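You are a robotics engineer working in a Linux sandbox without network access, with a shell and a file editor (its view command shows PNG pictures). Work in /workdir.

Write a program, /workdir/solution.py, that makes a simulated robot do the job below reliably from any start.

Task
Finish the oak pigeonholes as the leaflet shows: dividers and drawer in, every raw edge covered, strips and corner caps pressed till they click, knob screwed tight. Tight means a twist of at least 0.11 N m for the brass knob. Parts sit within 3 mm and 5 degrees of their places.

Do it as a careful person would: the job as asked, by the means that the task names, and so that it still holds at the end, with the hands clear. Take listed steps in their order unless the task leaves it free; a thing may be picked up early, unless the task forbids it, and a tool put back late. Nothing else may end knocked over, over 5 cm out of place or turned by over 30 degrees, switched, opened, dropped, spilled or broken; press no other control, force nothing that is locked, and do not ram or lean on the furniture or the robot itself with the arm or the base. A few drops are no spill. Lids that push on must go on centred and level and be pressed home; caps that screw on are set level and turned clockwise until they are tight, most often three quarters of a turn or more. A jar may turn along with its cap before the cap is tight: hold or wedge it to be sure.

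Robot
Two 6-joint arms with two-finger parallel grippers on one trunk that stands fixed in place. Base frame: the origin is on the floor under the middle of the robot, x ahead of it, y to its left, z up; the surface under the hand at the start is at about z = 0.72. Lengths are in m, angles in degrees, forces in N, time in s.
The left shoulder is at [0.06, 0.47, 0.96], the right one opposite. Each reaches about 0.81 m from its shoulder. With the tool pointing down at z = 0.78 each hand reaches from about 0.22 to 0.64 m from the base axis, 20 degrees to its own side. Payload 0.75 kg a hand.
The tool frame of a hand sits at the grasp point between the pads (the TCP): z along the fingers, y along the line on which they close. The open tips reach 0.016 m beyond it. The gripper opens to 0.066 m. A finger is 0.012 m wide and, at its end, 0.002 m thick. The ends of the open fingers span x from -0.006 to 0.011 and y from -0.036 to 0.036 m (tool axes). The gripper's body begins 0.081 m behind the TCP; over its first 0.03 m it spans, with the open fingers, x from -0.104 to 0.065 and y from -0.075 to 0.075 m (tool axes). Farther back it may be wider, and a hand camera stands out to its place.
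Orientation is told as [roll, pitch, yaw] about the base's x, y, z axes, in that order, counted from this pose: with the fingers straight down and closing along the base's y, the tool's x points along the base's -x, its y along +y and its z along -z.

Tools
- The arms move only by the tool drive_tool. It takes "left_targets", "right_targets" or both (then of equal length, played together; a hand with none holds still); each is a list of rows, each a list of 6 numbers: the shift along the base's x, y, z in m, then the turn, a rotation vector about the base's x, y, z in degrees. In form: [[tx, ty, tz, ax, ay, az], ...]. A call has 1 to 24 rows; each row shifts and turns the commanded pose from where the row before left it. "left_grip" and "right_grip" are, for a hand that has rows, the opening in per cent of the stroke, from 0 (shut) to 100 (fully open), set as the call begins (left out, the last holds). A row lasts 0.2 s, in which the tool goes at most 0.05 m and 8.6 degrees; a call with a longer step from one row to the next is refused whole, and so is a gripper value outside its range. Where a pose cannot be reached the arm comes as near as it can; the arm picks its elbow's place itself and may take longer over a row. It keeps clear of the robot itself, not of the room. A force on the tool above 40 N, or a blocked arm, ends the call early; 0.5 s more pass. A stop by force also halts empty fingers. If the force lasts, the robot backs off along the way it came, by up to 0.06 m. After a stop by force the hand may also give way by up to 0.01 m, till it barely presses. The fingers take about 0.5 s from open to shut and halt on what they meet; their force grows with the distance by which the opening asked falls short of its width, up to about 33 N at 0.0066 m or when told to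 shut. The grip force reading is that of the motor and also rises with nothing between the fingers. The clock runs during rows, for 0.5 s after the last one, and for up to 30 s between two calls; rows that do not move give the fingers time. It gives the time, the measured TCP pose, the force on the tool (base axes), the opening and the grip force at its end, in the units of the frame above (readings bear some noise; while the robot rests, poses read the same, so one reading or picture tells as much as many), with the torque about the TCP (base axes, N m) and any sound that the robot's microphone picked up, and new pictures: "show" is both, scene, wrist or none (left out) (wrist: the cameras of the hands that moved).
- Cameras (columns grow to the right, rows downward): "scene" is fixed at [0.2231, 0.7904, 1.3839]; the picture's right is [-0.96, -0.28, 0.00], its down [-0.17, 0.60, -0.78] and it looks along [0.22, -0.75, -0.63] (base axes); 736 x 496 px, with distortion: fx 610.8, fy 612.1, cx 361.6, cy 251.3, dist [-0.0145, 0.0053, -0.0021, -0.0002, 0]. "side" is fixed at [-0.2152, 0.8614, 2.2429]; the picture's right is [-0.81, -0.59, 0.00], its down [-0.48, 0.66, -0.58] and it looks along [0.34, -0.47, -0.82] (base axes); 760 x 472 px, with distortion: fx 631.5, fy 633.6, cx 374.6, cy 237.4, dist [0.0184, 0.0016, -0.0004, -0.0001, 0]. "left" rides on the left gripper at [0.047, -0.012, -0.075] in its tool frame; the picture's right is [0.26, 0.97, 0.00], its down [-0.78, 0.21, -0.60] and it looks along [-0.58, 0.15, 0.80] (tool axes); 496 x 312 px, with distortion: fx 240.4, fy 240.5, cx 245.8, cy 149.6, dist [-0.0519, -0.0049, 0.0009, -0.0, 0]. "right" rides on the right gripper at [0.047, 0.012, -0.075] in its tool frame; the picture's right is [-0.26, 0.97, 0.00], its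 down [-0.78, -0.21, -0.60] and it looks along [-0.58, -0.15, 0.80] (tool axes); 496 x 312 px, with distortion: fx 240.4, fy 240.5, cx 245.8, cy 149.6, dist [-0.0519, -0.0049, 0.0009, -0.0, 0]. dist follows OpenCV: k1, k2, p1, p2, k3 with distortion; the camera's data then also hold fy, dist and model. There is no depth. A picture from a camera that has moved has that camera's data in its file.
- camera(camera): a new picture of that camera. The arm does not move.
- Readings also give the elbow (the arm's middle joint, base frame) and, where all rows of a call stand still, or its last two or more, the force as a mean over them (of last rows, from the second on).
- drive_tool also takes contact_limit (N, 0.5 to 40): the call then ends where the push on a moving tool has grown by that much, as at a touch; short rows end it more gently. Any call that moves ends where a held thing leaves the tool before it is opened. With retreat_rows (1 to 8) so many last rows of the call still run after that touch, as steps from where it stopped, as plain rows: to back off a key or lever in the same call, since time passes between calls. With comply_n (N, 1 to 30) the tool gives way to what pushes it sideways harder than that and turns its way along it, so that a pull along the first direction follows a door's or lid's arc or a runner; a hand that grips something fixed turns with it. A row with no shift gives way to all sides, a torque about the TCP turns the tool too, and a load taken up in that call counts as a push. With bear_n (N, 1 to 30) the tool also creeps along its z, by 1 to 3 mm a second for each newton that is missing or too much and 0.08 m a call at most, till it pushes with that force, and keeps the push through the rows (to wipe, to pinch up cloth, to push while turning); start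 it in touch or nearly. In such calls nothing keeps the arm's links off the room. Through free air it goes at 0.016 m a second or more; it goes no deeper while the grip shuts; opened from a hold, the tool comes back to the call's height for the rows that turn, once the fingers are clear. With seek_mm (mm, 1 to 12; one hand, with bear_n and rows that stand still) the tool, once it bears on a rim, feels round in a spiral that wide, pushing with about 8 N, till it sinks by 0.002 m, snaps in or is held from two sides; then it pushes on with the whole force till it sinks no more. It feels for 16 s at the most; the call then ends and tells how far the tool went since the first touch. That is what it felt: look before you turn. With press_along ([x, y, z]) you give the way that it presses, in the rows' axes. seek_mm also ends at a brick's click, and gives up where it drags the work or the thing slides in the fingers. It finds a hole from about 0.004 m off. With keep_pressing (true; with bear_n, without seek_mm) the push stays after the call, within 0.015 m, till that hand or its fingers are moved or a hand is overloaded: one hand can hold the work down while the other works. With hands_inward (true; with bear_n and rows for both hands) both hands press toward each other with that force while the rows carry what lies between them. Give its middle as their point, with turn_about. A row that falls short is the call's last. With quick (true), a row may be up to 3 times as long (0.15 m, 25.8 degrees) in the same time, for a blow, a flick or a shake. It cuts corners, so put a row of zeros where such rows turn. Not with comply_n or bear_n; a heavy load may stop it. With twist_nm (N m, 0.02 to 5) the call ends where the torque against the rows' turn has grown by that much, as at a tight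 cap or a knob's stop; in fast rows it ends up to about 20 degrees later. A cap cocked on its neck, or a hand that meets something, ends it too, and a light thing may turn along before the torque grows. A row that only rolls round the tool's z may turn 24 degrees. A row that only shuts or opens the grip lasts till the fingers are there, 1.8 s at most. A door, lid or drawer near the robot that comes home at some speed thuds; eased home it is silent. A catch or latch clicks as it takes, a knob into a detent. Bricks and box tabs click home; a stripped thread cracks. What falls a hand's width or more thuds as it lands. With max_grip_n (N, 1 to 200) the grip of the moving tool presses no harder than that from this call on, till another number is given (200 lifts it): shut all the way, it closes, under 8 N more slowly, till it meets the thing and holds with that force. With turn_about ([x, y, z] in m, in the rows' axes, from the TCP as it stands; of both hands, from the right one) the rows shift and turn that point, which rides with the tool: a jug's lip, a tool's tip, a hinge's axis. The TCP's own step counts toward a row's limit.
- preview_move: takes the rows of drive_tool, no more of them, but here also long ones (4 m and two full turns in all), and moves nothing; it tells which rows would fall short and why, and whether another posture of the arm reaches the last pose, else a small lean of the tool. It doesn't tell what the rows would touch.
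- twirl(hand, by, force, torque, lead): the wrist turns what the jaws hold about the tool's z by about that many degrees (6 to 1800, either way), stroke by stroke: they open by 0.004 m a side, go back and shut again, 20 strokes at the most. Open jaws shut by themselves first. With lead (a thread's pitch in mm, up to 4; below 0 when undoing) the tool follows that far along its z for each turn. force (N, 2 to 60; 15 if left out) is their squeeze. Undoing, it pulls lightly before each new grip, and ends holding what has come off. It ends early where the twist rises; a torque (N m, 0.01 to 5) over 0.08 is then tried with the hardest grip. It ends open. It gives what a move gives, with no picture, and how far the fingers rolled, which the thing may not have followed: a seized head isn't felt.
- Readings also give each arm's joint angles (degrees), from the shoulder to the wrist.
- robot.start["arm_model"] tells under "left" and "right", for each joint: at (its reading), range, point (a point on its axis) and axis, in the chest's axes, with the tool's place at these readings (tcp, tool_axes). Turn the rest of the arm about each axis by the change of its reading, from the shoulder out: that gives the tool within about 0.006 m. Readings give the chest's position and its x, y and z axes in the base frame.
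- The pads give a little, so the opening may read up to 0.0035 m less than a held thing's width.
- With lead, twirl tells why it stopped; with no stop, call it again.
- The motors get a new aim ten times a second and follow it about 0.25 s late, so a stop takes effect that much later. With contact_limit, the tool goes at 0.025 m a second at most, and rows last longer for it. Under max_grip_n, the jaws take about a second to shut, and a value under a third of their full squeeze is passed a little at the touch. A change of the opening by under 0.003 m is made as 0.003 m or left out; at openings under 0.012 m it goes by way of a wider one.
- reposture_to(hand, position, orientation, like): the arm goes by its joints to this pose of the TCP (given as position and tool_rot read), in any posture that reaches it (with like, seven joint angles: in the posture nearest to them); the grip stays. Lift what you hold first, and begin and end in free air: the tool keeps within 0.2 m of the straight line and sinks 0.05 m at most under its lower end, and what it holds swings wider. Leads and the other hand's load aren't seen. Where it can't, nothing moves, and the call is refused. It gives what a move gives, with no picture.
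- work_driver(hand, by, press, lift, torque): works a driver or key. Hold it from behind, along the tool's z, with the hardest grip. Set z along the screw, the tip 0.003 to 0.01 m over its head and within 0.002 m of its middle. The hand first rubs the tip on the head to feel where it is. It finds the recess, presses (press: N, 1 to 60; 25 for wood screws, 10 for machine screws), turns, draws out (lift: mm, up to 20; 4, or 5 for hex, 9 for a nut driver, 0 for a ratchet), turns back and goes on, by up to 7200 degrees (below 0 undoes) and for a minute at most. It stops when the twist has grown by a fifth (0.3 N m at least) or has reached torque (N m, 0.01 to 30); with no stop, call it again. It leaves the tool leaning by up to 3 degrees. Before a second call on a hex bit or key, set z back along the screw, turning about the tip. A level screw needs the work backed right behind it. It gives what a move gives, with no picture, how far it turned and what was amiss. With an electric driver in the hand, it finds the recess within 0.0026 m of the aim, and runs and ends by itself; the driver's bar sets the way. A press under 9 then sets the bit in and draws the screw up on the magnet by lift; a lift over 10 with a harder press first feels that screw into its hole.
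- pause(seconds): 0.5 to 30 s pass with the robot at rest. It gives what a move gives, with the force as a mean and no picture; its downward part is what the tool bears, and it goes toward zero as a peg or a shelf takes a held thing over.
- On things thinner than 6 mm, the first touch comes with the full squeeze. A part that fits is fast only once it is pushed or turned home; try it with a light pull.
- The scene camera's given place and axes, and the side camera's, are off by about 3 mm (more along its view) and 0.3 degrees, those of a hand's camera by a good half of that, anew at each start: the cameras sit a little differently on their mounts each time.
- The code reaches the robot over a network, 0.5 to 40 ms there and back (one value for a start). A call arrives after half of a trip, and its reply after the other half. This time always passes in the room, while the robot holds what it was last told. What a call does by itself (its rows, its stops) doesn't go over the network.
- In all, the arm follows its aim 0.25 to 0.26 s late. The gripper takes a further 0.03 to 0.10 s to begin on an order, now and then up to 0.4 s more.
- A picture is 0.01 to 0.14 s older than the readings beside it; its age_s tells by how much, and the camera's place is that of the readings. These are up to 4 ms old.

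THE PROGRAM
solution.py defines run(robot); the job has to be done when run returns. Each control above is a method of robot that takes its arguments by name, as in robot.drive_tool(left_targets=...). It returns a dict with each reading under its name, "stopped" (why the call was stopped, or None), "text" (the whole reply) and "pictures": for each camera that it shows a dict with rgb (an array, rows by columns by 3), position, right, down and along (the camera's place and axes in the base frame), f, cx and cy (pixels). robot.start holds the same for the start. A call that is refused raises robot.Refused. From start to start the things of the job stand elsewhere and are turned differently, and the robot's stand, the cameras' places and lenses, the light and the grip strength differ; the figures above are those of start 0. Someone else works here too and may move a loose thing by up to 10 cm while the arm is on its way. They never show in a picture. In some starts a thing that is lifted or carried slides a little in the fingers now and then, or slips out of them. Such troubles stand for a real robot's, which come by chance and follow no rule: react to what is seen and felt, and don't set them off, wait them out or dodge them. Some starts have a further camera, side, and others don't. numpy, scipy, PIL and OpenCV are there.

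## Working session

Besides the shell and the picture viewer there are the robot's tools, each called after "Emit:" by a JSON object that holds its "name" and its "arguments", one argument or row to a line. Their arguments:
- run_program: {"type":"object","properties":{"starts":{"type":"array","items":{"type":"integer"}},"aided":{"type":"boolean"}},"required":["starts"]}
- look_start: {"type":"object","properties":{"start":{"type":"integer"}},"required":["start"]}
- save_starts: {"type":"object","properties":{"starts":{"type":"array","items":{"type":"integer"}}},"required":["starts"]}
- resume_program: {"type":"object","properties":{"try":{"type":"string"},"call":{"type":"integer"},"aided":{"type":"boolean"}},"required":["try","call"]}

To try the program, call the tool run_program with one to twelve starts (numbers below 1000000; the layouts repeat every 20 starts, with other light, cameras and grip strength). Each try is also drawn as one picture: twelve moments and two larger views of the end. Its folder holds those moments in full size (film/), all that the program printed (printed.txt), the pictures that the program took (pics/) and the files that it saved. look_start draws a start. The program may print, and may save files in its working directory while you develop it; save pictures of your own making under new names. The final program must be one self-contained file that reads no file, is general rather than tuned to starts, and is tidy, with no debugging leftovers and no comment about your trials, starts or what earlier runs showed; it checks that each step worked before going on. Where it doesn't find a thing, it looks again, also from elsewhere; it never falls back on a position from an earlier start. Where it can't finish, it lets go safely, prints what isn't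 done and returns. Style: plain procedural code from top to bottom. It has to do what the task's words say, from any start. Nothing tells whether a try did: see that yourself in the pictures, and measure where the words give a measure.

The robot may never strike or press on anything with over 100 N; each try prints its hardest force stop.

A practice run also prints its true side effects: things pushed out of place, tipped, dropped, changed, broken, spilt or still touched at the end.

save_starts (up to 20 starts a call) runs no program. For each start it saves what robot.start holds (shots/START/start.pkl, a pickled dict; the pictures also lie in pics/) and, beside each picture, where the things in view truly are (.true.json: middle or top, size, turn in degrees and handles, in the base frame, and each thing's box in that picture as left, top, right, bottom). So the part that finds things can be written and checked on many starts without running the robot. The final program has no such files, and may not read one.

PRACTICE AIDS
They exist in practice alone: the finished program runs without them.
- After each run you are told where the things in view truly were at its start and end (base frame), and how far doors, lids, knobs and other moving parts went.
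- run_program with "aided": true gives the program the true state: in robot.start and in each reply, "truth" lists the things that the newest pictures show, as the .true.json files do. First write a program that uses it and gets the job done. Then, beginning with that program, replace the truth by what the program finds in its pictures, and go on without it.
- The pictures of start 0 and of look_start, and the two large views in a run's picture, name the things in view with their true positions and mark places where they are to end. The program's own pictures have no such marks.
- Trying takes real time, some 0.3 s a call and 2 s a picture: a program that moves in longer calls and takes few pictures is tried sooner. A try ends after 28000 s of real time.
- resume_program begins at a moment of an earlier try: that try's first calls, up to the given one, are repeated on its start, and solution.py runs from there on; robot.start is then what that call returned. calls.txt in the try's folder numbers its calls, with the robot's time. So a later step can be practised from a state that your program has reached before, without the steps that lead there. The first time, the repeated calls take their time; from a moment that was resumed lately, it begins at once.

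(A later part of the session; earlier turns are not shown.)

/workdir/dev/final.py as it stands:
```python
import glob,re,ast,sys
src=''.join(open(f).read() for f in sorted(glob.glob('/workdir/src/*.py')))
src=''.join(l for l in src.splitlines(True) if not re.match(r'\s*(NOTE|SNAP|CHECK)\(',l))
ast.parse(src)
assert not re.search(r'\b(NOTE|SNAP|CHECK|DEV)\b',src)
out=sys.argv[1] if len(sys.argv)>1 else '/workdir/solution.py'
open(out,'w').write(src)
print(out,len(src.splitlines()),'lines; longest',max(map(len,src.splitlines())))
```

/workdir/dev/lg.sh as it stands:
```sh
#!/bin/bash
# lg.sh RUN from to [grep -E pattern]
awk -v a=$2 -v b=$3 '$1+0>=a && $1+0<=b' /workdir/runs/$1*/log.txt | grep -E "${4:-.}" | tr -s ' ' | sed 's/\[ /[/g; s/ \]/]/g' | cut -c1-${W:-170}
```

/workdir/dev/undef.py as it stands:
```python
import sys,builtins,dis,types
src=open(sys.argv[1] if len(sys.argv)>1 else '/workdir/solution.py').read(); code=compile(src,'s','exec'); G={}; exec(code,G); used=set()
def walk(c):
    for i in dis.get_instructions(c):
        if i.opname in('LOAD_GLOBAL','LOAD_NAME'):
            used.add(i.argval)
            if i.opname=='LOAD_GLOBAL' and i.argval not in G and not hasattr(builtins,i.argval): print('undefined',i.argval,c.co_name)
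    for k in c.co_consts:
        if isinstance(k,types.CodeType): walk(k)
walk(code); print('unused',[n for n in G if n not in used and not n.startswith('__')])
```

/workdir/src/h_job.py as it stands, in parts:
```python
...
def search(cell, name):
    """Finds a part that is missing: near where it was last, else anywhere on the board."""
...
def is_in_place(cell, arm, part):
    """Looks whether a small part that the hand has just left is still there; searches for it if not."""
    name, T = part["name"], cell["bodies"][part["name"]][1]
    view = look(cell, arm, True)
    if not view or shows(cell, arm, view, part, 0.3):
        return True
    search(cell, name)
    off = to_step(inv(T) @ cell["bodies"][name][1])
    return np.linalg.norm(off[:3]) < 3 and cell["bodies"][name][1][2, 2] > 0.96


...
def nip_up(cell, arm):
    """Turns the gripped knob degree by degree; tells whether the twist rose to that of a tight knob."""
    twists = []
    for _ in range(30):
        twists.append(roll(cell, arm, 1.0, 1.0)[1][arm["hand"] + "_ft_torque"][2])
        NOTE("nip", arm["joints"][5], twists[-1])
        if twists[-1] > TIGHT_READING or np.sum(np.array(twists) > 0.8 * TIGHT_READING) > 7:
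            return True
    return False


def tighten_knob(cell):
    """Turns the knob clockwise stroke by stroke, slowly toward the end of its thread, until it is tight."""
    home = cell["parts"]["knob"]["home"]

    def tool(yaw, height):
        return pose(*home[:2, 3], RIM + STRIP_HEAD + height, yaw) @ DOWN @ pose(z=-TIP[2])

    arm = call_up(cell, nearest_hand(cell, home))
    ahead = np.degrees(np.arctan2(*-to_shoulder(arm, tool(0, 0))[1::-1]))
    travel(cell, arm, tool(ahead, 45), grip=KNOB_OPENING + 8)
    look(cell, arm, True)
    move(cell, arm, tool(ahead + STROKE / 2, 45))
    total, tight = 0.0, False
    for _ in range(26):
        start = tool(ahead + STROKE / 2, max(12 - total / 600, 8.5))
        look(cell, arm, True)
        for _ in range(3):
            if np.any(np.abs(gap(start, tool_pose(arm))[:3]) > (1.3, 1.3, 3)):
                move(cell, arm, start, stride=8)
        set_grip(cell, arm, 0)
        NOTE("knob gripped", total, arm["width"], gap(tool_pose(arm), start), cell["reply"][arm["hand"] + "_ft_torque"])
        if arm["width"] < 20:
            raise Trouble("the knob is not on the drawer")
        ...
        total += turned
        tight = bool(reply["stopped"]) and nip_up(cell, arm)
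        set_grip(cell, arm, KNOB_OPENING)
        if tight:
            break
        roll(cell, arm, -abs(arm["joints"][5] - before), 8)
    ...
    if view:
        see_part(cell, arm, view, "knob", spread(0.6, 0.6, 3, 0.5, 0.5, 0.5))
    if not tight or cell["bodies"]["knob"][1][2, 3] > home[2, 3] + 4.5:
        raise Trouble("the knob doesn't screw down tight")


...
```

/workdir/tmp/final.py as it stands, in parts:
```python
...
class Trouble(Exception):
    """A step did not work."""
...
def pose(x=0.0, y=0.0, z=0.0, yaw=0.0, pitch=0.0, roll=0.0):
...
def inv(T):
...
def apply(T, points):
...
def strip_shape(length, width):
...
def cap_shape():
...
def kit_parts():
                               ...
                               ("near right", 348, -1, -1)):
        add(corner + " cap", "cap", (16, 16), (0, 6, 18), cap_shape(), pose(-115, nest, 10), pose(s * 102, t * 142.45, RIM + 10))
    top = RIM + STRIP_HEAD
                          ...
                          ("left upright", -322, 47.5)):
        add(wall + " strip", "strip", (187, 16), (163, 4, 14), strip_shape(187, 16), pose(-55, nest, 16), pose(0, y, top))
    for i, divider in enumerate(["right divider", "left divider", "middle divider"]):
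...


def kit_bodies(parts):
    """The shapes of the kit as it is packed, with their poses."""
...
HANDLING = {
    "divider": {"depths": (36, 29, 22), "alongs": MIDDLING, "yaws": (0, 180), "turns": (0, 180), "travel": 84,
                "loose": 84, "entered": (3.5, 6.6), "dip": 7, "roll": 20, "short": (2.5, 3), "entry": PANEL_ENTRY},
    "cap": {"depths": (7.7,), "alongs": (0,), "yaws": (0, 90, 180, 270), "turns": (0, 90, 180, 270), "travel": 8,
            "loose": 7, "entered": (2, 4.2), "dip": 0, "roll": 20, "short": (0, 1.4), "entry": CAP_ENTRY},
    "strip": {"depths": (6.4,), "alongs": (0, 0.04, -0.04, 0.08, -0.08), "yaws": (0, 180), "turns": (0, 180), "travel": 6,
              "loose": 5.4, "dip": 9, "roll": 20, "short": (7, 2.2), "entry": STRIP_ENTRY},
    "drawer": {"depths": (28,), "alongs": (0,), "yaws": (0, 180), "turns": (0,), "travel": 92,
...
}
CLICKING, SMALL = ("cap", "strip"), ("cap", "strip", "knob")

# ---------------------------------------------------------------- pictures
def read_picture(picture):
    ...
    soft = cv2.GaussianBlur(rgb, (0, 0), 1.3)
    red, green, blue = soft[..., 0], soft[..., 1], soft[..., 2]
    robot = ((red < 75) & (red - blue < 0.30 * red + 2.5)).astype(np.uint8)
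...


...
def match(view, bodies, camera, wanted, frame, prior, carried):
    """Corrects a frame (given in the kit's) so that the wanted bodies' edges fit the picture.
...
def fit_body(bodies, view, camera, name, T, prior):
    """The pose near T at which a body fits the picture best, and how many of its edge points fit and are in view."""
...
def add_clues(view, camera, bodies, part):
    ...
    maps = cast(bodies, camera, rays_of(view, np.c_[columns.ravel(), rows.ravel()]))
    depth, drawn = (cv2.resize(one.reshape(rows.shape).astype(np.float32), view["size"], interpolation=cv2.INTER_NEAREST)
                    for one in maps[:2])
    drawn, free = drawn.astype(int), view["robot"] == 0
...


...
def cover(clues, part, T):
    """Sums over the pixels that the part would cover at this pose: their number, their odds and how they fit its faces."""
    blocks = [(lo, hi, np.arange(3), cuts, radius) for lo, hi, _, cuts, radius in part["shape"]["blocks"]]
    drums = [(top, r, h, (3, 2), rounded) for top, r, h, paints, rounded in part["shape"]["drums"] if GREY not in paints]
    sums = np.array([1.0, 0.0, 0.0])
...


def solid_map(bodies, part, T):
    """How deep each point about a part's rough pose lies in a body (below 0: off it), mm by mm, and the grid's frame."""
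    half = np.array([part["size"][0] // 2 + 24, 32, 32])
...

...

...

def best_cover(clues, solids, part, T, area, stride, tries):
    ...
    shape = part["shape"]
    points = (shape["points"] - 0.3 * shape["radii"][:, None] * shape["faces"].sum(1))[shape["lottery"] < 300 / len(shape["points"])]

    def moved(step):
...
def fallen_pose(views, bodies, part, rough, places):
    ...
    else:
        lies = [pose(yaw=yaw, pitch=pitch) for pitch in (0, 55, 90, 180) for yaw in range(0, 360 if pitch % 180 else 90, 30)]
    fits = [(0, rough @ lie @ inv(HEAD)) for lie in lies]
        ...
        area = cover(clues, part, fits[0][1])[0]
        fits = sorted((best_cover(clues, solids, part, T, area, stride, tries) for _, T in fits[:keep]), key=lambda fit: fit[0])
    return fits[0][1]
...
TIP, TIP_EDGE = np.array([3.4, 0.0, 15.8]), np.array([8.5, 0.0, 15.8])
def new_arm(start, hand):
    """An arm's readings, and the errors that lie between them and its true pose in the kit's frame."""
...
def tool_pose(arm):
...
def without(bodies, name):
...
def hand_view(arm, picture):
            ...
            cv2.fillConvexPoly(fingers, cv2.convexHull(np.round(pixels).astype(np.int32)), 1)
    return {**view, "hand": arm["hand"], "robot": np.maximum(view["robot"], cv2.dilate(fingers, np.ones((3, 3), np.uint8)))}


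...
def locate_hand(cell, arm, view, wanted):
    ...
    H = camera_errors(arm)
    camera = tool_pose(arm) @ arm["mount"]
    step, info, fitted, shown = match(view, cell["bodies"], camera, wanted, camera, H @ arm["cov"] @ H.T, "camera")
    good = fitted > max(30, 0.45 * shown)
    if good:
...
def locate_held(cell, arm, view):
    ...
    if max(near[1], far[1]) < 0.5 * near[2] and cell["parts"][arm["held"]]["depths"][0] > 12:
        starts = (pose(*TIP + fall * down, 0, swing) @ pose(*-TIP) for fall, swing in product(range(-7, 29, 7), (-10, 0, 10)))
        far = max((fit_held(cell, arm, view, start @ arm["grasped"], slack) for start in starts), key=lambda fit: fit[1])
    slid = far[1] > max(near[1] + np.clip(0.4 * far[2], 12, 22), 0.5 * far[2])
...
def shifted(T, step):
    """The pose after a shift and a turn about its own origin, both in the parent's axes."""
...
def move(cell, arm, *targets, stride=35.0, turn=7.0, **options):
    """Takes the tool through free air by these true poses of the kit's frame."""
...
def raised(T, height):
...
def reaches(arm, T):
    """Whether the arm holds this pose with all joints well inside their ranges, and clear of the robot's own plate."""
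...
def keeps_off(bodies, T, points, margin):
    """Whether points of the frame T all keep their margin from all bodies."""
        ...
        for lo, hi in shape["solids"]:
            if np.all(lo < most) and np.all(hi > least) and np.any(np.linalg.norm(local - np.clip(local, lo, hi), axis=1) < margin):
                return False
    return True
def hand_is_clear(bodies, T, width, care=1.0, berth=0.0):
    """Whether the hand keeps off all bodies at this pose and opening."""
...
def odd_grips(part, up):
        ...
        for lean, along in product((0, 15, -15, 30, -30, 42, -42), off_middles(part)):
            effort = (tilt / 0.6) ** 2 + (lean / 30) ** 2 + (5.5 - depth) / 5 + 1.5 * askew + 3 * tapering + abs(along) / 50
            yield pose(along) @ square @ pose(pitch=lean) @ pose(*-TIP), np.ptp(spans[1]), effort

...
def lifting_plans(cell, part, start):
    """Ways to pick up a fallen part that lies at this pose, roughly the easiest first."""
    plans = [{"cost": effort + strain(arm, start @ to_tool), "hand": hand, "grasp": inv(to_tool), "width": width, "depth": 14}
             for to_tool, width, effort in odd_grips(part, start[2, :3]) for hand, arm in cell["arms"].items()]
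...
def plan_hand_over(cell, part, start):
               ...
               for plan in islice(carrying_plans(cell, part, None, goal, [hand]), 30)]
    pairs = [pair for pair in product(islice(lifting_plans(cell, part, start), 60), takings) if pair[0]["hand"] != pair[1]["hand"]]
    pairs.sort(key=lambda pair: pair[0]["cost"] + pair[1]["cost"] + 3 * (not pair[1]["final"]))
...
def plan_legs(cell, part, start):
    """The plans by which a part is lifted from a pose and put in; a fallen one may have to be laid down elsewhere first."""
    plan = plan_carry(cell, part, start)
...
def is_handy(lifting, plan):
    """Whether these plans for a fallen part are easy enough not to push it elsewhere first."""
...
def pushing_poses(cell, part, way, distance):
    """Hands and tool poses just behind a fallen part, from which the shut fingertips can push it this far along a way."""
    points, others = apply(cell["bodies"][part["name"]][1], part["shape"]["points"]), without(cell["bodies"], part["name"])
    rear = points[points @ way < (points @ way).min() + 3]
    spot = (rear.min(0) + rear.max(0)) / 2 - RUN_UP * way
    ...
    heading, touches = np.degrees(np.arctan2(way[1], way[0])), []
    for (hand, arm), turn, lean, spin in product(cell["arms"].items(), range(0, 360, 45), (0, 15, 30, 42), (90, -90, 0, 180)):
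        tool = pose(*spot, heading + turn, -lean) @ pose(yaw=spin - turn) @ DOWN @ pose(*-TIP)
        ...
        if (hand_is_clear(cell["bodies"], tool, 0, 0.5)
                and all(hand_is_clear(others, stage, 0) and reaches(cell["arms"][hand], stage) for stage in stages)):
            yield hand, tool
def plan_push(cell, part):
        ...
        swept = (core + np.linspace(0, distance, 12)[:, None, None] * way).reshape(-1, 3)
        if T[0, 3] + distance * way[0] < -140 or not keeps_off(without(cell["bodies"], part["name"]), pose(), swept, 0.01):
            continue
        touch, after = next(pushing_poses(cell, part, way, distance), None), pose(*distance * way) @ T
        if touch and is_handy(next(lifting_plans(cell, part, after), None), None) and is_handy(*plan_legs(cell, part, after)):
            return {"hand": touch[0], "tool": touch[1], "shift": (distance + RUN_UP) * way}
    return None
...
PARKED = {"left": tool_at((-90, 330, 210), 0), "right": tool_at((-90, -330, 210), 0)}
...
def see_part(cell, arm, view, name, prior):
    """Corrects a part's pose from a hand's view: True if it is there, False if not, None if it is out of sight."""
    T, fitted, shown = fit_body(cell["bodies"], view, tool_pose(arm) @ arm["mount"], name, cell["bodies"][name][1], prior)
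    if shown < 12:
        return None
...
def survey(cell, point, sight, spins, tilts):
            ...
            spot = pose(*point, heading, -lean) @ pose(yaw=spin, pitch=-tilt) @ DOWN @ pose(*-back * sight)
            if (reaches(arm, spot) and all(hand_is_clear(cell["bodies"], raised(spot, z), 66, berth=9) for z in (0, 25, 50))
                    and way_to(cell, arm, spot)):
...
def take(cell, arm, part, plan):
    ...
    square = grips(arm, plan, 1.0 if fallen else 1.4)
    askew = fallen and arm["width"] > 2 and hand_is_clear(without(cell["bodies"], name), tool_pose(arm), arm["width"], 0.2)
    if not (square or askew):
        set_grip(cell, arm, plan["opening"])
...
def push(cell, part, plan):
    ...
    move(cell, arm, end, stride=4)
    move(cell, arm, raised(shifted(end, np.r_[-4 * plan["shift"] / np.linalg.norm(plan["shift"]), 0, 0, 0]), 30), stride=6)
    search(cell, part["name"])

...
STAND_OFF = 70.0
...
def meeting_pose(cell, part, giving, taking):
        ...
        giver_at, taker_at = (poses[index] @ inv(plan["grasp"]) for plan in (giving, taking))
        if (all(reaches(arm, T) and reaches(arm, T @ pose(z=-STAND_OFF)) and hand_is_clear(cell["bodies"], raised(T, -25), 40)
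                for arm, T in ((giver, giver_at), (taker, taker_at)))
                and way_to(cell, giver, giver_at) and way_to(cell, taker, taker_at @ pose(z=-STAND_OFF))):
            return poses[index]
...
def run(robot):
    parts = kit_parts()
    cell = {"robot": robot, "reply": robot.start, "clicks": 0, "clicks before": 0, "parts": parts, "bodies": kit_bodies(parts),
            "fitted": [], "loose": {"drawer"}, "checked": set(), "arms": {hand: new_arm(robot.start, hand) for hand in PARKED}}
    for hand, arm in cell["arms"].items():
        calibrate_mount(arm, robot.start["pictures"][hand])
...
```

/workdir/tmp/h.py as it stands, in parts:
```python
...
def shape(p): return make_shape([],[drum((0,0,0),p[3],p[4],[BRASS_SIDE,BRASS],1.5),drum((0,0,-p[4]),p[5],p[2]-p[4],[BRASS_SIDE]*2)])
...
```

```bash
cd /workdir; cp tmp/final.py tmp/final_before.py; python3 - <<'E'
import glob
files={f:open(f).read() for f in glob.glob('src/*.py')}
def rep(a,b):
    hit=[f for f,s in files.items() if a in s]
    assert len(hit)==1 and files[hit[0]].count(a)==1,(a,hit)
    files[hit[0]]=files[hit[0]].replace(a,b)
def wrap(head,tail,indent): rep(head+' '+tail,head+'\n'+' '*indent+tail)
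wrap('cap_shape(), pose(-115, nest, 10),','pose(s * 102',12)
wrap('strip_shape(187, 16), pose(-55, nest, 16),','pose(0, y, top))',12)
rep('"turns": (0, 180), "travel": 6,\n              "loose": 5.4,','"turns": (0, 180),\n              "travel": 6, "loose": 5.4,')
rep('''    depth, drawn = (cv2.resize(one.reshape(rows.shape).astype(np.float32), view["size"], interpolation=cv2.INTER_NEAREST)
                    for one in maps[:2])''','''    depth, drawn = (cv2.resize(one.reshape(rows.shape).astype(np.float32), view["size"],
                               interpolation=cv2.INTER_NEAREST) for one in maps[:2])''')
rep('Sums over the pixels that the part would cover at this pose: their number, their odds and how they fit its faces.','The number of pixels that the part would cover at this pose, their odds and how they fit its faces.')
wrap('for top, r, h, paints, rounded in part["shape"]["drums"]','if GREY not in paints]',13)
rep("How deep each point about a part's rough pose lies in a body (below 0: off it), mm by mm, and the grid's frame.","How deep each point of a 1 mm grid about a pose lies in a body (below 0: off it), and the grid's frame.")
rep('''    points = (shape["points"] - 0.3 * shape["radii"][:, None] * shape["faces"].sum(1))[shape["lottery"] < 300 / len(shape["points"])]
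''','''    points = shape["points"] - 0.3 * shape["radii"][:, None] * shape["faces"].sum(1)
    points = points[shape["lottery"] < 300 / len(points)]
''')
wrap('for pitch in (0, 55, 90, 180)','for yaw in range(0, 360 if pitch',16)
wrap('stride, tries) for _, T in fits[:keep]),','key=lambda',22)
rep('''    return {**view, "hand": arm["hand"], "robot": np.maximum(view["robot"], cv2.dilate(fingers, np.ones((3, 3), np.uint8)))}
''','''    fingers = cv2.dilate(fingers, np.ones((3, 3), np.uint8))
    return {**view, "hand": arm["hand"], "robot": np.maximum(view["robot"], fingers)}
''')
wrap('0, swing) @ pose(*-TIP)','for fall, swing',18)
wrap('slack) for start in starts),','key=lambda',18)
rep('''            if np.all(lo < most) and np.all(hi > least) and np.any(np.linalg.norm(local - np.clip(local, lo, hi), axis=1) < margin):
''','''            if (np.all(lo < most) and np.all(hi > least)
                    and np.any(np.linalg.norm(local - np.clip(local, lo, hi), axis=1) < margin)):
''')
rep('''            effort = (tilt / 0.6) ** 2 + (lean / 30) ** 2 + (5.5 - depth) / 5 + 1.5 * askew + 3 * tapering + abs(along) / 50
''','''            effort = ((tilt / 0.6) ** 2 + (lean / 30) ** 2 + (5.5 - depth) / 5 + 1.5 * askew + 3 * tapering
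                      + abs(along) / 50)
''')
wrap('"hand": hand, "grasp": inv(to_tool), "width": width,','"depth": 14}',14)
wrap('60), takings)','if pair[0]["hand"]',13)
rep("The plans by which a part is lifted from a pose and put in; a fallen one may have to be laid down elsewhere first.","The plans by which a part is lifted from a pose and put in (None: it has to be laid down elsewhere first).")
rep("Hands and tool poses just behind a fallen part, from which the shut fingertips can push it this far along a way.","Hands and poses just behind a fallen part, from which the shut fingertips can push it this far along a way.")
rep('''    points, others = apply(cell["bodies"][part["name"]][1], part["shape"]["points"]), without(cell["bodies"], part["name"])
''','''    points = apply(cell["bodies"][part["name"]][1], part["shape"]["points"])
    others = without(cell["bodies"], part["name"])
''')
wrap('range(0, 360, 45), (0, 15, 30, 42),','(90, -90, 0, 180)):',49)
rep('''        if T[0, 3] + distance * way[0] < -140 or not keeps_off(without(cell["bodies"], part["name"]), pose(), swept, 0.01):
''','''        if (T[0, 3] + distance * way[0] < -140
                or not keeps_off(without(cell["bodies"], part["name"]), pose(), swept, 0.01)):
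''')
rep('''        if touch and is_handy(next(lifting_plans(cell, part, after), None), None) and is_handy(*plan_legs(cell, part, after)):
''','''        if (touch and is_handy(next(lifting_plans(cell, part, after), None), None)
                and is_handy(*plan_legs(cell, part, after))):
''')
rep('''    T, fitted, shown = fit_body(cell["bodies"], view, tool_pose(arm) @ arm["mount"], name, cell["bodies"][name][1], prior)
''','''    camera = tool_pose(arm) @ arm["mount"]
    T, fitted, shown = fit_body(cell["bodies"], view, camera, name, cell["bodies"][name][1], prior)
''')
wrap('if (reaches(arm, spot)','and all(hand_is_clear',20)
rep('''    askew = fallen and arm["width"] > 2 and hand_is_clear(without(cell["bodies"], name), tool_pose(arm), arm["width"], 0.2)
''','''    askew = (fallen and arm["width"] > 2
             and hand_is_clear(without(cell["bodies"], name), tool_pose(arm), arm["width"], 0.2))
''')
rep('''    move(cell, arm, raised(shifted(end, np.r_[-4 * plan["shift"] / np.linalg.norm(plan["shift"]), 0, 0, 0]), 30), stride=6)
''','''    back = -4 * plan["shift"] / np.linalg.norm(plan["shift"])
    move(cell, arm, raised(pose(*back) @ end, 30), stride=6)
''')
rep('''reaches(arm, T @ pose(z=-STAND_OFF)) and hand_is_clear(cell["bodies"], raised(T, -25), 40)
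''','''reaches(arm, T @ pose(z=-STAND_OFF))
                and hand_is_clear(cell["bodies"], raised(T, -25), 40)
''')
rep('''    cell = {"robot": robot, "reply": robot.start, "clicks": 0, "clicks before": 0, "parts": parts, "bodies": kit_bodies(parts),
            "fitted": [], "loose": {"drawer"}, "checked": set(), "arms": {hand: new_arm(robot.start, hand) for hand in PARKED}}
''','''    cell = {"robot": robot, "reply": robot.start, "arms": {hand: new_arm(robot.start, hand) for hand in PARKED},
            "parts": parts, "bodies": kit_bodies(parts), "fitted": [], "loose": {"drawer"}, "checked": set(),
            "clicks": 0, "clicks before": 0}
''')
rep('red, green, blue = soft[..., 0], soft[..., 1], soft[..., 2]','red, blue = soft[..., 0], soft[..., 2]')
rep('CLICKING, SMALL = ("cap", "strip"), ("cap", "strip", "knob")\n','CLICKING, SMALL = ("cap", "strip"), ("cap", "strip", "knob")\n')
files['src/c_vision.py']='\n'+files['src/c_vision.py'] if not files['src/c_vision.py'].startswith('\n\n') else files['src/c_vision.py']
for f,s in files.items(): open(f,'w').write(s)
E
python3 dev/final.py; python3 dev/undef.py; python3 - <<'E'
import ast,difflib
a,b=(ast.unparse(ast.parse(open(f).read())).split('\n') for f in('/workdir/tmp/final_before.py','/workdir/solution.py'))
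for l in difflib.unified_diff(a,b,n=0,lineterm=''):
    if not l.startswith('@@'): print(l[:230])
E
grep -n -B3 -- '^# -----' solution.py | grep -vE '^[0-9]+-$|^--$' | cut -c1-110
```

```text
/workdir/solution.py 2205 lines; longest 120
unused ['run']
--- 
+++ 
-    red, green, blue = (soft[..., 0], soft[..., 1], soft[..., 2])
+    red, blue = (soft[..., 0], soft[..., 2])
-    """Sums over the pixels that the part would cover at this pose: their number, their odds and how they fit its faces."""
+    """The number of pixels that the part would cover at this pose, their odds and how they fit its faces."""
-    """How deep each point about a part's rough pose lies in a body (below 0: off it), mm by mm, and the grid's frame."""
+    """How deep each point of a 1 mm grid about a pose lies in a body (below 0: off it), and the grid's frame."""
-    points = (shape['points'] - 0.3 * shape['radii'][:, None] * shape['faces'].sum(1))[shape['lottery'] < 300 / len(shape['points'])]
+    points = shape['points'] - 0.3 * shape['radii'][:, None] * shape['faces'].sum(1)
+    points = points[shape['lottery'] < 300 / len(points)]
-    return {**view, 'hand': arm['hand'], 'robot': np.maximum(view['robot'], cv2.dilate(fingers, np.ones((3, 3), np.uint8)))}
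+    fingers = cv2.dilate(fingers, np.ones((3, 3), np.uint8))
+    return {**view, 'hand': arm['hand'], 'robot': np.maximum(view['robot'], fingers)}
-    """The plans by which a part is lifted from a pose and put in; a fallen one may have to be laid down elsewhere first."""
+    """The plans by which a part is lifted from a pose and put in (None: it has to be laid down elsewhere first)."""
-    """Hands and tool poses just behind a fallen part, from which the shut fingertips can push it this far along a way."""
-    points, others = (apply(cell['bodies'][part['name']][1], part['shape']['points']), without(cell['bodies'], part['name']))
+    """Hands and poses just behind a fallen part, from which the shut fingertips can push it this far along a way."""
+    points = apply(cell['bodies'][part['name']][1], part['shape']['points'])
+    others = without(cell['bodies'], part['name'])
-    T, fitted, shown = fit_body(cell['bodies'], view, tool_pose(arm) @ arm['mount'], name, cell['bodies'][name][1], prior)
+    camera = tool_pose(arm) @ arm['mount']
+    T, fitted, shown = fit_body(cell['bodies'], view, camera, name, cell['bodies'][name][1], prior)
-    move(cell, arm, raised(shifted(end, np.r_[-4 * plan['shift'] / np.linalg.norm(plan['shift']), 0, 0, 0]), 30), stride=6)
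+    back = -4 * plan['shift'] / np.linalg.norm(plan['shift'])
+    move(cell, arm, raised(pose(*back) @ end, 30), stride=6)
-    cell = {'robot': robot, 'reply': robot.start, 'clicks': 0, 'clicks before': 0, 'parts': parts, 'bodies': kit_bodies(parts), 'fitted': [], 'loose': {'drawer'}, 'checked': set(), 'arms': {hand: new_arm(robot.start, hand) for ha
+    cell = {'robot': robot, 'reply': robot.start, 'arms': {hand: new_arm(robot.start, hand) for hand in PARKED}, 'parts': parts, 'bodies': kit_bodies(parts), 'fitted': [], 'loose': {'drawer'}, 'checked': set(), 'clicks': 0, 'clic
23-    """The part has left the fingers."""
26:# ---------------------------------------------------------------- poses
68-    return np.diag(np.square(np.array(sigmas, float)))
71:# ---------------------------------------------------------------- paints and shapes
134-            "lottery": np.arange(len(points)) * 0.618034 % 1, "solids": [np.sort(box, 0) for box in solids
137:# ---------------------------------------------------------------- the drawing of the kit
285-CLICKING, SMALL = ("cap", "strip"), ("cap", "strip", "knob")
288:# ---------------------------------------------------------------- pictures
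337-    return np.all((pixels > margin) & (pixels < view["size"] - 1 - margin), -1)
340:# ---------------------------------------------------------------- drawing the kit
416-    return shape["radii"][ids, None] * (a + b - way)
419:# ---------------------------------------------------------------- matching edges
526:# ---------------------------------------------------------------- searching
589-    return T @ from_step(step), fitted, shown
592:# ---------------------------------------------------------------- finding a part that has fallen
756-    return odds / area if area > 100 else None
759:# ---------------------------------------------------------------- the arms' joints
833-    return forward(geometry, joints + sag + (FRICTION + LOAD_FRICTION * np.abs(sag)) * slack + load)[0]
836:# ---------------------------------------------------------------- where the hands really are
1000-    place_body(cell, arm["held"], tool_pose(arm) @ arm["grasp"])
1003:# ---------------------------------------------------------------- moving
1116-    return pose(*point, yaw, -lean) @ DOWN @ pose(*-TIP)
1119:# ---------------------------------------------------------------- planning how a part is carried
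1411-    return None
1414:# ---------------------------------------------------------------- getting about and looking
1500-    return fitted > (0.45 if name in cell["loose"] else 0.25) * shown
1503:# ---------------------------------------------------------------- searching for a part
1607-    return np.linalg.norm(off[:3]) < 3 and cell["bodies"][name][1][2, 2] > 0.96
1610:# ---------------------------------------------------------------- taking a part
1704-    search(cell, part["name"])
1707:# ---------------------------------------------------------------- handing a part over
1787-    look(cell, taker)
1790:# ---------------------------------------------------------------- putting a part in
2081-        print("A strip or cap may have come out of its catch.")
2084:# ---------------------------------------------------------------- the knob
2146-        raise Trouble("the knob doesn't screw down tight")
2149:# ---------------------------------------------------------------- the job
```

```bash
cd /workdir; grep -l crack runs/*/log.txt runs/*/printed.txt 2>/dev/null | head; grep -h "heard" runs/*/log.txt | sed "s/.*heard: //; s/'.*//" | sort | uniq -c; for d in runs/0{34,41,42,43}_start*; do grep -E '^[0-9]+ nip ' $d/log.txt | tail -1 | awk '{printf "%s ", $4}'; done; echo; W=200 dev/lg.sh 043_start106 700 900 'knob|nip' | tail -22
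```

```text
      5 pop
    723 snap
     65 thud
      2 thud, thud
0.3 0.35 0.28 0.26 0.4 0.41 0.35 0.26 0.4 0.28 0.26 0.27 0.39 0.49 0.5 0.26 0.26 0.26 0.38 0.27 0.27 0.44 0.27 0.28 0.3 0.31 0.34 0.48 0.26 0.36 0.28 0.28 0.29 0.37 0.29 
750 knob turned 175.16 22.0 [0.77 -0.96 -4.61 -0.02 -0.74 -175.24] [0.1, -0.17, 0.11] None
756 knob gripped 701.8 23.2 [-0.45 1.55 0.08 0.2 0.02 0.11] [-0.07, 0.08, -0.04]
757 knob turned 175.31 23.2 [1.41 -0.85 6.21 -0.26 0.2 -175.4] [0.08, -0.02, 0.09] None
764 knob gripped 877.11 23.2 [1.12 0.59 1.8 0.23 -0.3 0.04] [-0.04, -0.02, 0.02]
765 knob turned 175.79 23.2 [-0.48 -0.69 6.2 -0.02 0.22 -175.54] [0.06, 0.01, 0.08] None
770 knob gripped 1052.9 23.2 [-0.64 -0.19 0.62 0.05 -0.02 0.28] [-0.04, -0.12, -0.03]
771 knob turned 175.29 23.2 [1.87 0.55 -0.57 0.04 -0.04 -175.12] [-0.15, -0.04, 0.07] None
777 knob gripped 1228.19 23.2 [-0.35 -0.18 -0.6 -0.13 0.26 -0.02] [0.02, -0.09, 0.08]
778 knob turned 176.05 23.2 [0.95 0.63 -1.21 -0.2 -0.61 -176.02] [0.01, -0.04, 0.09] None
784 knob gripped 1404.24 23.2 [-0.67 0.56 0.84 0.09 0.17 0.23] [-0.06, -0.04, -0.06]
785 knob turned 175.9 23.2 [0.79 -1.05 5.1 -0.15 -0.84 -175.46] [0.06, -0.1, 0.12] None
789 knob gripped 1580.14 23.2 [-0.73 0.37 1.3 0.16 -0.02 -0.44] [-0.21, 0.18, -0.08]
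790 knob turned 175.25 23.2 [1. -0.43 7.06 0.08 -0.05 -175.49] [0.09, -0.04, 0.07] None
794 knob gripped 1755.38 23.2 [0.55 -0.07 2.86 0.24 -0.33 -1.11] [-0.11, 0.02, 0.0]
795 knob turned 175.24 23.2 [0.53 -1.09 7.95 0.11 -0.04 -176.12] [0.08, -0.05, 0.11] None
800 knob gripped 1930.62 23.2 [0.7 0.78 0.76 0.34 -0.17 -0.4] [-0.21, 0.06, -0.06]
801 knob turned 138.8 23.2 [1.4 0.58 0.57 0.62 -0.1 -139.1] [-0.1, -0.05, 0.07] None
806 knob gripped 2069.42 23.2 [-0.52 0.87 -0.21 -0.03 -0.09 -0.12] [-0.32, 0.23, -0.07]
809 knob turned 102.11 23.2 [1.39 1.42 -0.86 -0.15 -0.31 -102.21] [-0.1, 0.04, -0.11] stopped in row 6 (right hand): the torque grew by the amount asked; the commanded pose is now the measured one
810 nip 14.27 0.08
811 nip 14.56 0.48
815 see knob [0.18 0.16 2.1 0.02 -0.04 -0.] 35 42
```

```bash
cd /workdir; python3 - <<'E'
import glob,re,numpy as np
for d in sorted(glob.glob('runs/0[34][1-4]_start*')):
    try: L=open(d+'/log.txt').read().split('\n')
    except: continue
    free=[float(re.search(r', (-?[\d.]+)\] None',l)[1]) for l in L if 'knob turned' in l and l.endswith('None')]
    nip=[tuple(map(float,l.split()[2:4])) for l in L if re.match(r'\d+ nip ',l)]
    if nip and free: print(d[5:], f'free {np.mean(free):.3f}±{np.std(free):.3f}', f'net {nip[-1][1]-np.mean(free):.2f}', ' '.join(f'{a-nip[-1][0]:.1f}:{t:.2f}' for a,t in nip[-6:]))
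E
```

```text
042_start100 free 0.092±0.026 net 0.41 -0.4:0.17 0.0:0.50
042_start90 free 0.082±0.017 net 0.18 -1.1:0.10 -0.6:0.11 0.0:0.26
042_start91 free 0.082±0.027 net 0.18 0.0:0.26
042_start92 free 0.086±0.023 net 0.17 -2.8:0.21 -2.1:0.25 -1.3:0.24 0.0:0.26
042_start93 free 0.087±0.014 net 0.29 -0.6:0.13 0.0:0.38
042_start95 free 0.075±0.024 net 0.20 -0.8:0.23 0.0:0.27
042_start96 free 0.077±0.024 net 0.19 0.0:0.27
042_start98 free 0.078±0.022 net 0.36 -0.4:0.13 0.0:0.44
042_start99 free 0.078±0.023 net 0.19 -3.4:0.02 -2.6:0.11 -1.8:0.18 -1.1:0.23 0.0:0.27
043_start102 free 0.090±0.017 net 0.19 -1.0:0.14 0.0:0.28
043_start103 free 0.111±0.063 net 0.19 -0.6:0.06 0.0:0.30
043_start104 free 0.078±0.019 net 0.23 -1.4:0.09 -0.6:0.25 0.0:0.31
043_start105 free 0.072±0.022 net 0.27 -3.8:0.07 -3.0:0.24 -1.9:0.20 -1.1:0.25 0.0:0.34
043_start106 free 0.095±0.018 net 0.38 -0.3:0.08 0.0:0.48
043_start107 free 0.086±0.018 net 0.17 -1.1:0.12 0.0:0.26
043_start108 free 0.101±0.059 net 0.26 -0.6:0.06 0.0:0.36
043_start109 free 0.082±0.017 net 0.20 -0.7:0.16 0.0:0.28
043_start110 free 0.093±0.025 net 0.19 -0.7:0.12 0.0:0.28
043_start111 free 0.079±0.025 net 0.21 -1.1:0.18 0.0:0.29
043_start112 free 0.106±0.081 net 0.26 -0.6:0.16 0.0:0.37
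043_start113 free 0.110±0.060 net 0.18 -1.2:0.06 -0.7:0.15 0.0:0.29
```

```bash
cd /workdir; python3 - <<'E'
p='src/h_job.py'; s=open(p).read()
def rep(a,b):
    global s
    assert s.count(a)==1,a
    s=s.replace(a,b)
rep('"""Turns the gripped knob degree by degree; tells whether the twist rose to that of a tight knob."""','"""Turns the gripped knob degree by degree; gives the twist once it reads as that of a tight knob, else None."""')
rep('''> 7:
            return True
    return False
''','''> 7:
            return max(twists)
    return None
''')
rep('"""Turns the knob clockwise stroke by stroke, slowly toward the end of its thread, until it is tight."""','"""Turns the knob clockwise stroke by stroke, slowly near the end of its thread, until tight; gives the twist."""')
rep('total, tight = 0.0, False','total, final_twist = 0.0, None')
rep('tight = bool(reply["stopped"]) and nip_up(cell, arm)','final_twist = nip_up(cell, arm) if reply["stopped"] else None')
rep('        if tight:\n','        if final_twist:\n')
rep('if not tight or cell','if not final_twist or cell')
rep('''        raise Trouble("the knob doesn't screw down tight")
''','''        raise Trouble("the knob doesn't screw down tight")
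    return final_twist
''')
rep('''        tighten_knob(cell)
        print("The pigeonholes are finished.")
''','''        twist = tighten_knob(cell)
        print(f"All parts are in: {cell['clicks']} strips and caps have clicked, and the knob took {twist:.2f} N m.")
''')
open(p,'w').write(s)
E
python3 dev/final.py; python3 dev/undef.py; sed -n '2084,2210p' solution.py; cp solution.py old/final_v1.py
```

```text
/workdir/solution.py 2206 lines; longest 120
unused ['run']
# ---------------------------------------------------------------- the knob

STROKE, KNOB_OPENING = 176.0, 38.0
FREE_TURN = 5.75 * 360
TIGHT_READING = 0.25


def roll(cell, arm, angle, pace, sink=0.0, **options):
    """Turns the last joint alone, with the aim lowered by some mm meanwhile; gives the angle turned and the reply."""
    start, before = arm["aim"], arm["joints"][5]
    aims = [raised(start, -sink) @ pose(yaw=yaw) for yaw in np.linspace(0, angle, int(np.ceil(abs(angle) / pace)) + 1)]
    reply = send(cell, arm, aims + [start @ pose(yaw=angle)], **options)
    return abs(arm["joints"][5] - before), reply


def nip_up(cell, arm):
    """Turns the gripped knob degree by degree; gives the twist once it reads as that of a tight knob, else None."""
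    twists = []
    for _ in range(30):
        twists.append(roll(cell, arm, 1.0, 1.0)[1][arm["hand"] + "_ft_torque"][2])
        if twists[-1] > TIGHT_READING or np.sum(np.array(twists) > 0.8 * TIGHT_READING) > 7:
            return max(twists)
    return None


def tighten_knob(cell):
    """Turns the knob clockwise stroke by stroke, slowly near the end of its thread, until tight; gives the twist."""
    home = cell["parts"]["knob"]["home"]

    def tool(yaw, height):
        return pose(*home[:2, 3], RIM + STRIP_HEAD + height, yaw) @ DOWN @ pose(z=-TIP[2])

    arm = call_up(cell, nearest_hand(cell, home))
    ahead = np.degrees(np.arctan2(*-to_shoulder(arm, tool(0, 0))[1::-1]))
    travel(cell, arm, tool(ahead, 45), grip=KNOB_OPENING + 8)
    look(cell, arm, True)
    move(cell, arm, tool(ahead + STROKE / 2, 45))
    total, final_twist = 0.0, None
    for _ in range(26):
        start = tool(ahead + STROKE / 2, max(12 - total / 600, 8.5))
        look(cell, arm, True)
        for _ in range(3):
            if np.any(np.abs(gap(start, tool_pose(arm))[:3]) > (1.3, 1.3, 3)):
                move(cell, arm, start, stride=8)
        set_grip(cell, arm, 0)
        if arm["width"] < 20:
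            raise Trouble("the knob is not on the drawer")
        before, free = arm["joints"][5], FREE_TURN - total
        angle, pace, twist = (min(free, STROKE), 8, 0.15) if free > 20 else (STROKE - 30, 2, 0.08)
        turned, reply = roll(cell, arm, angle, pace, 3.0, twist_nm=twist)
        total += turned
        final_twist = nip_up(cell, arm) if reply["stopped"] else None
        set_grip(cell, arm, KNOB_OPENING)
        if final_twist:
            break
        roll(cell, arm, -abs(arm["joints"][5] - before), 8)
    move(cell, arm, raised(tool_pose(arm), 40), stride=10)
    move(cell, arm, tool(ahead, 45))
    view = look(cell, arm, True)
    if view:
        see_part(cell, arm, view, "knob", spread(0.6, 0.6, 3, 0.5, 0.5, 0.5))
    if not final_twist or cell["bodies"]["knob"][1][2, 3] > home[2, 3] + 4.5:
        raise Trouble("the knob doesn't screw down tight")
    return final_twist


# ---------------------------------------------------------------- the job

def find_start(cell):
    """Finds the kit with the fixed cameras, then each hand with its own."""
    pictures = {name: picture for name, picture in cell["reply"]["pictures"].items() if name not in cell["arms"]}
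    for swing in (0, -30, 25, None):
        kits = (find_kit(cell["bodies"], picture) for picture in pictures.values())
        kit = next((kit for kit in kits if kit is not None), None)
        if kit is not None:
            break
        if swing is None:
            raise Trouble("the kit is nowhere to be seen")
        for arm in cell["arms"].values():
            move(cell, arm, forward(arm["geometry"], np.array([swing, 0, 85, 0, 85, swing]))[0])
        pictures = {name: cell["robot"].camera(camera=name)["pictures"][name] for name in pictures}
    for arm in cell["arms"].values():
        arm["base"] = inv(kit)
        move(cell, arm, PARKED[arm["hand"]])
    for (hand, arm), side in zip(cell["arms"].items(), (1, -1)):
        seen = 0
        for x, y, yaw in ((-120, 200, -30), (-90, 330, 0), (-130, 260, -15), (-60, 280, -50), (-90, 330, 0)):
            move(cell, arm, tool_at((x, side * y, 200), side * yaw))
            seen += look(cell, arm) is not None
            if seen == 2:
                break
        else:
            raise Trouble(f"the {hand} hand's camera doesn't find the kit")


def run(robot):
    parts = kit_parts()
    cell = {"robot": robot, "reply": robot.start, "arms": {hand: new_arm(robot.start, hand) for hand in PARKED},
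            "parts": parts, "bodies": kit_bodies(parts), "fitted": [], "loose": {"drawer"}, "checked": set(),
            "clicks": 0, "clicks before": 0}
    for hand, arm in cell["arms"].items():
        calibrate_mount(arm, robot.start["pictures"][hand])
    try:
        find_start(cell)
    except (Trouble, robot.Refused) as trouble:
        print(f"Nothing is done: {trouble}.")
        return
    try:
        for part in parts.values():
            if part["kind"] == "drawer":
                press_popped(cell)
            fit_part(cell, part)
        twist = tighten_knob(cell)
        print(f"All parts are in: {cell['clicks']} strips and caps have clicked, and the knob took {twist:.2f} N m.")
    except (Trouble, robot.Refused) as trouble:
        missing = [name for name in parts if name not in cell["fitted"]]
        print(f"Stopped: {trouble}. Not done: {', '.join(missing + ['tightening the knob'])}.")
    for hand, arm in cell["arms"].items():
        try:
            let_go(cell, arm)
            travel(cell, arm, PARKED[hand])
        except (Trouble, robot.Refused) as trouble:
            print(f"The {hand} hand isn't clear: {trouble}.")
```

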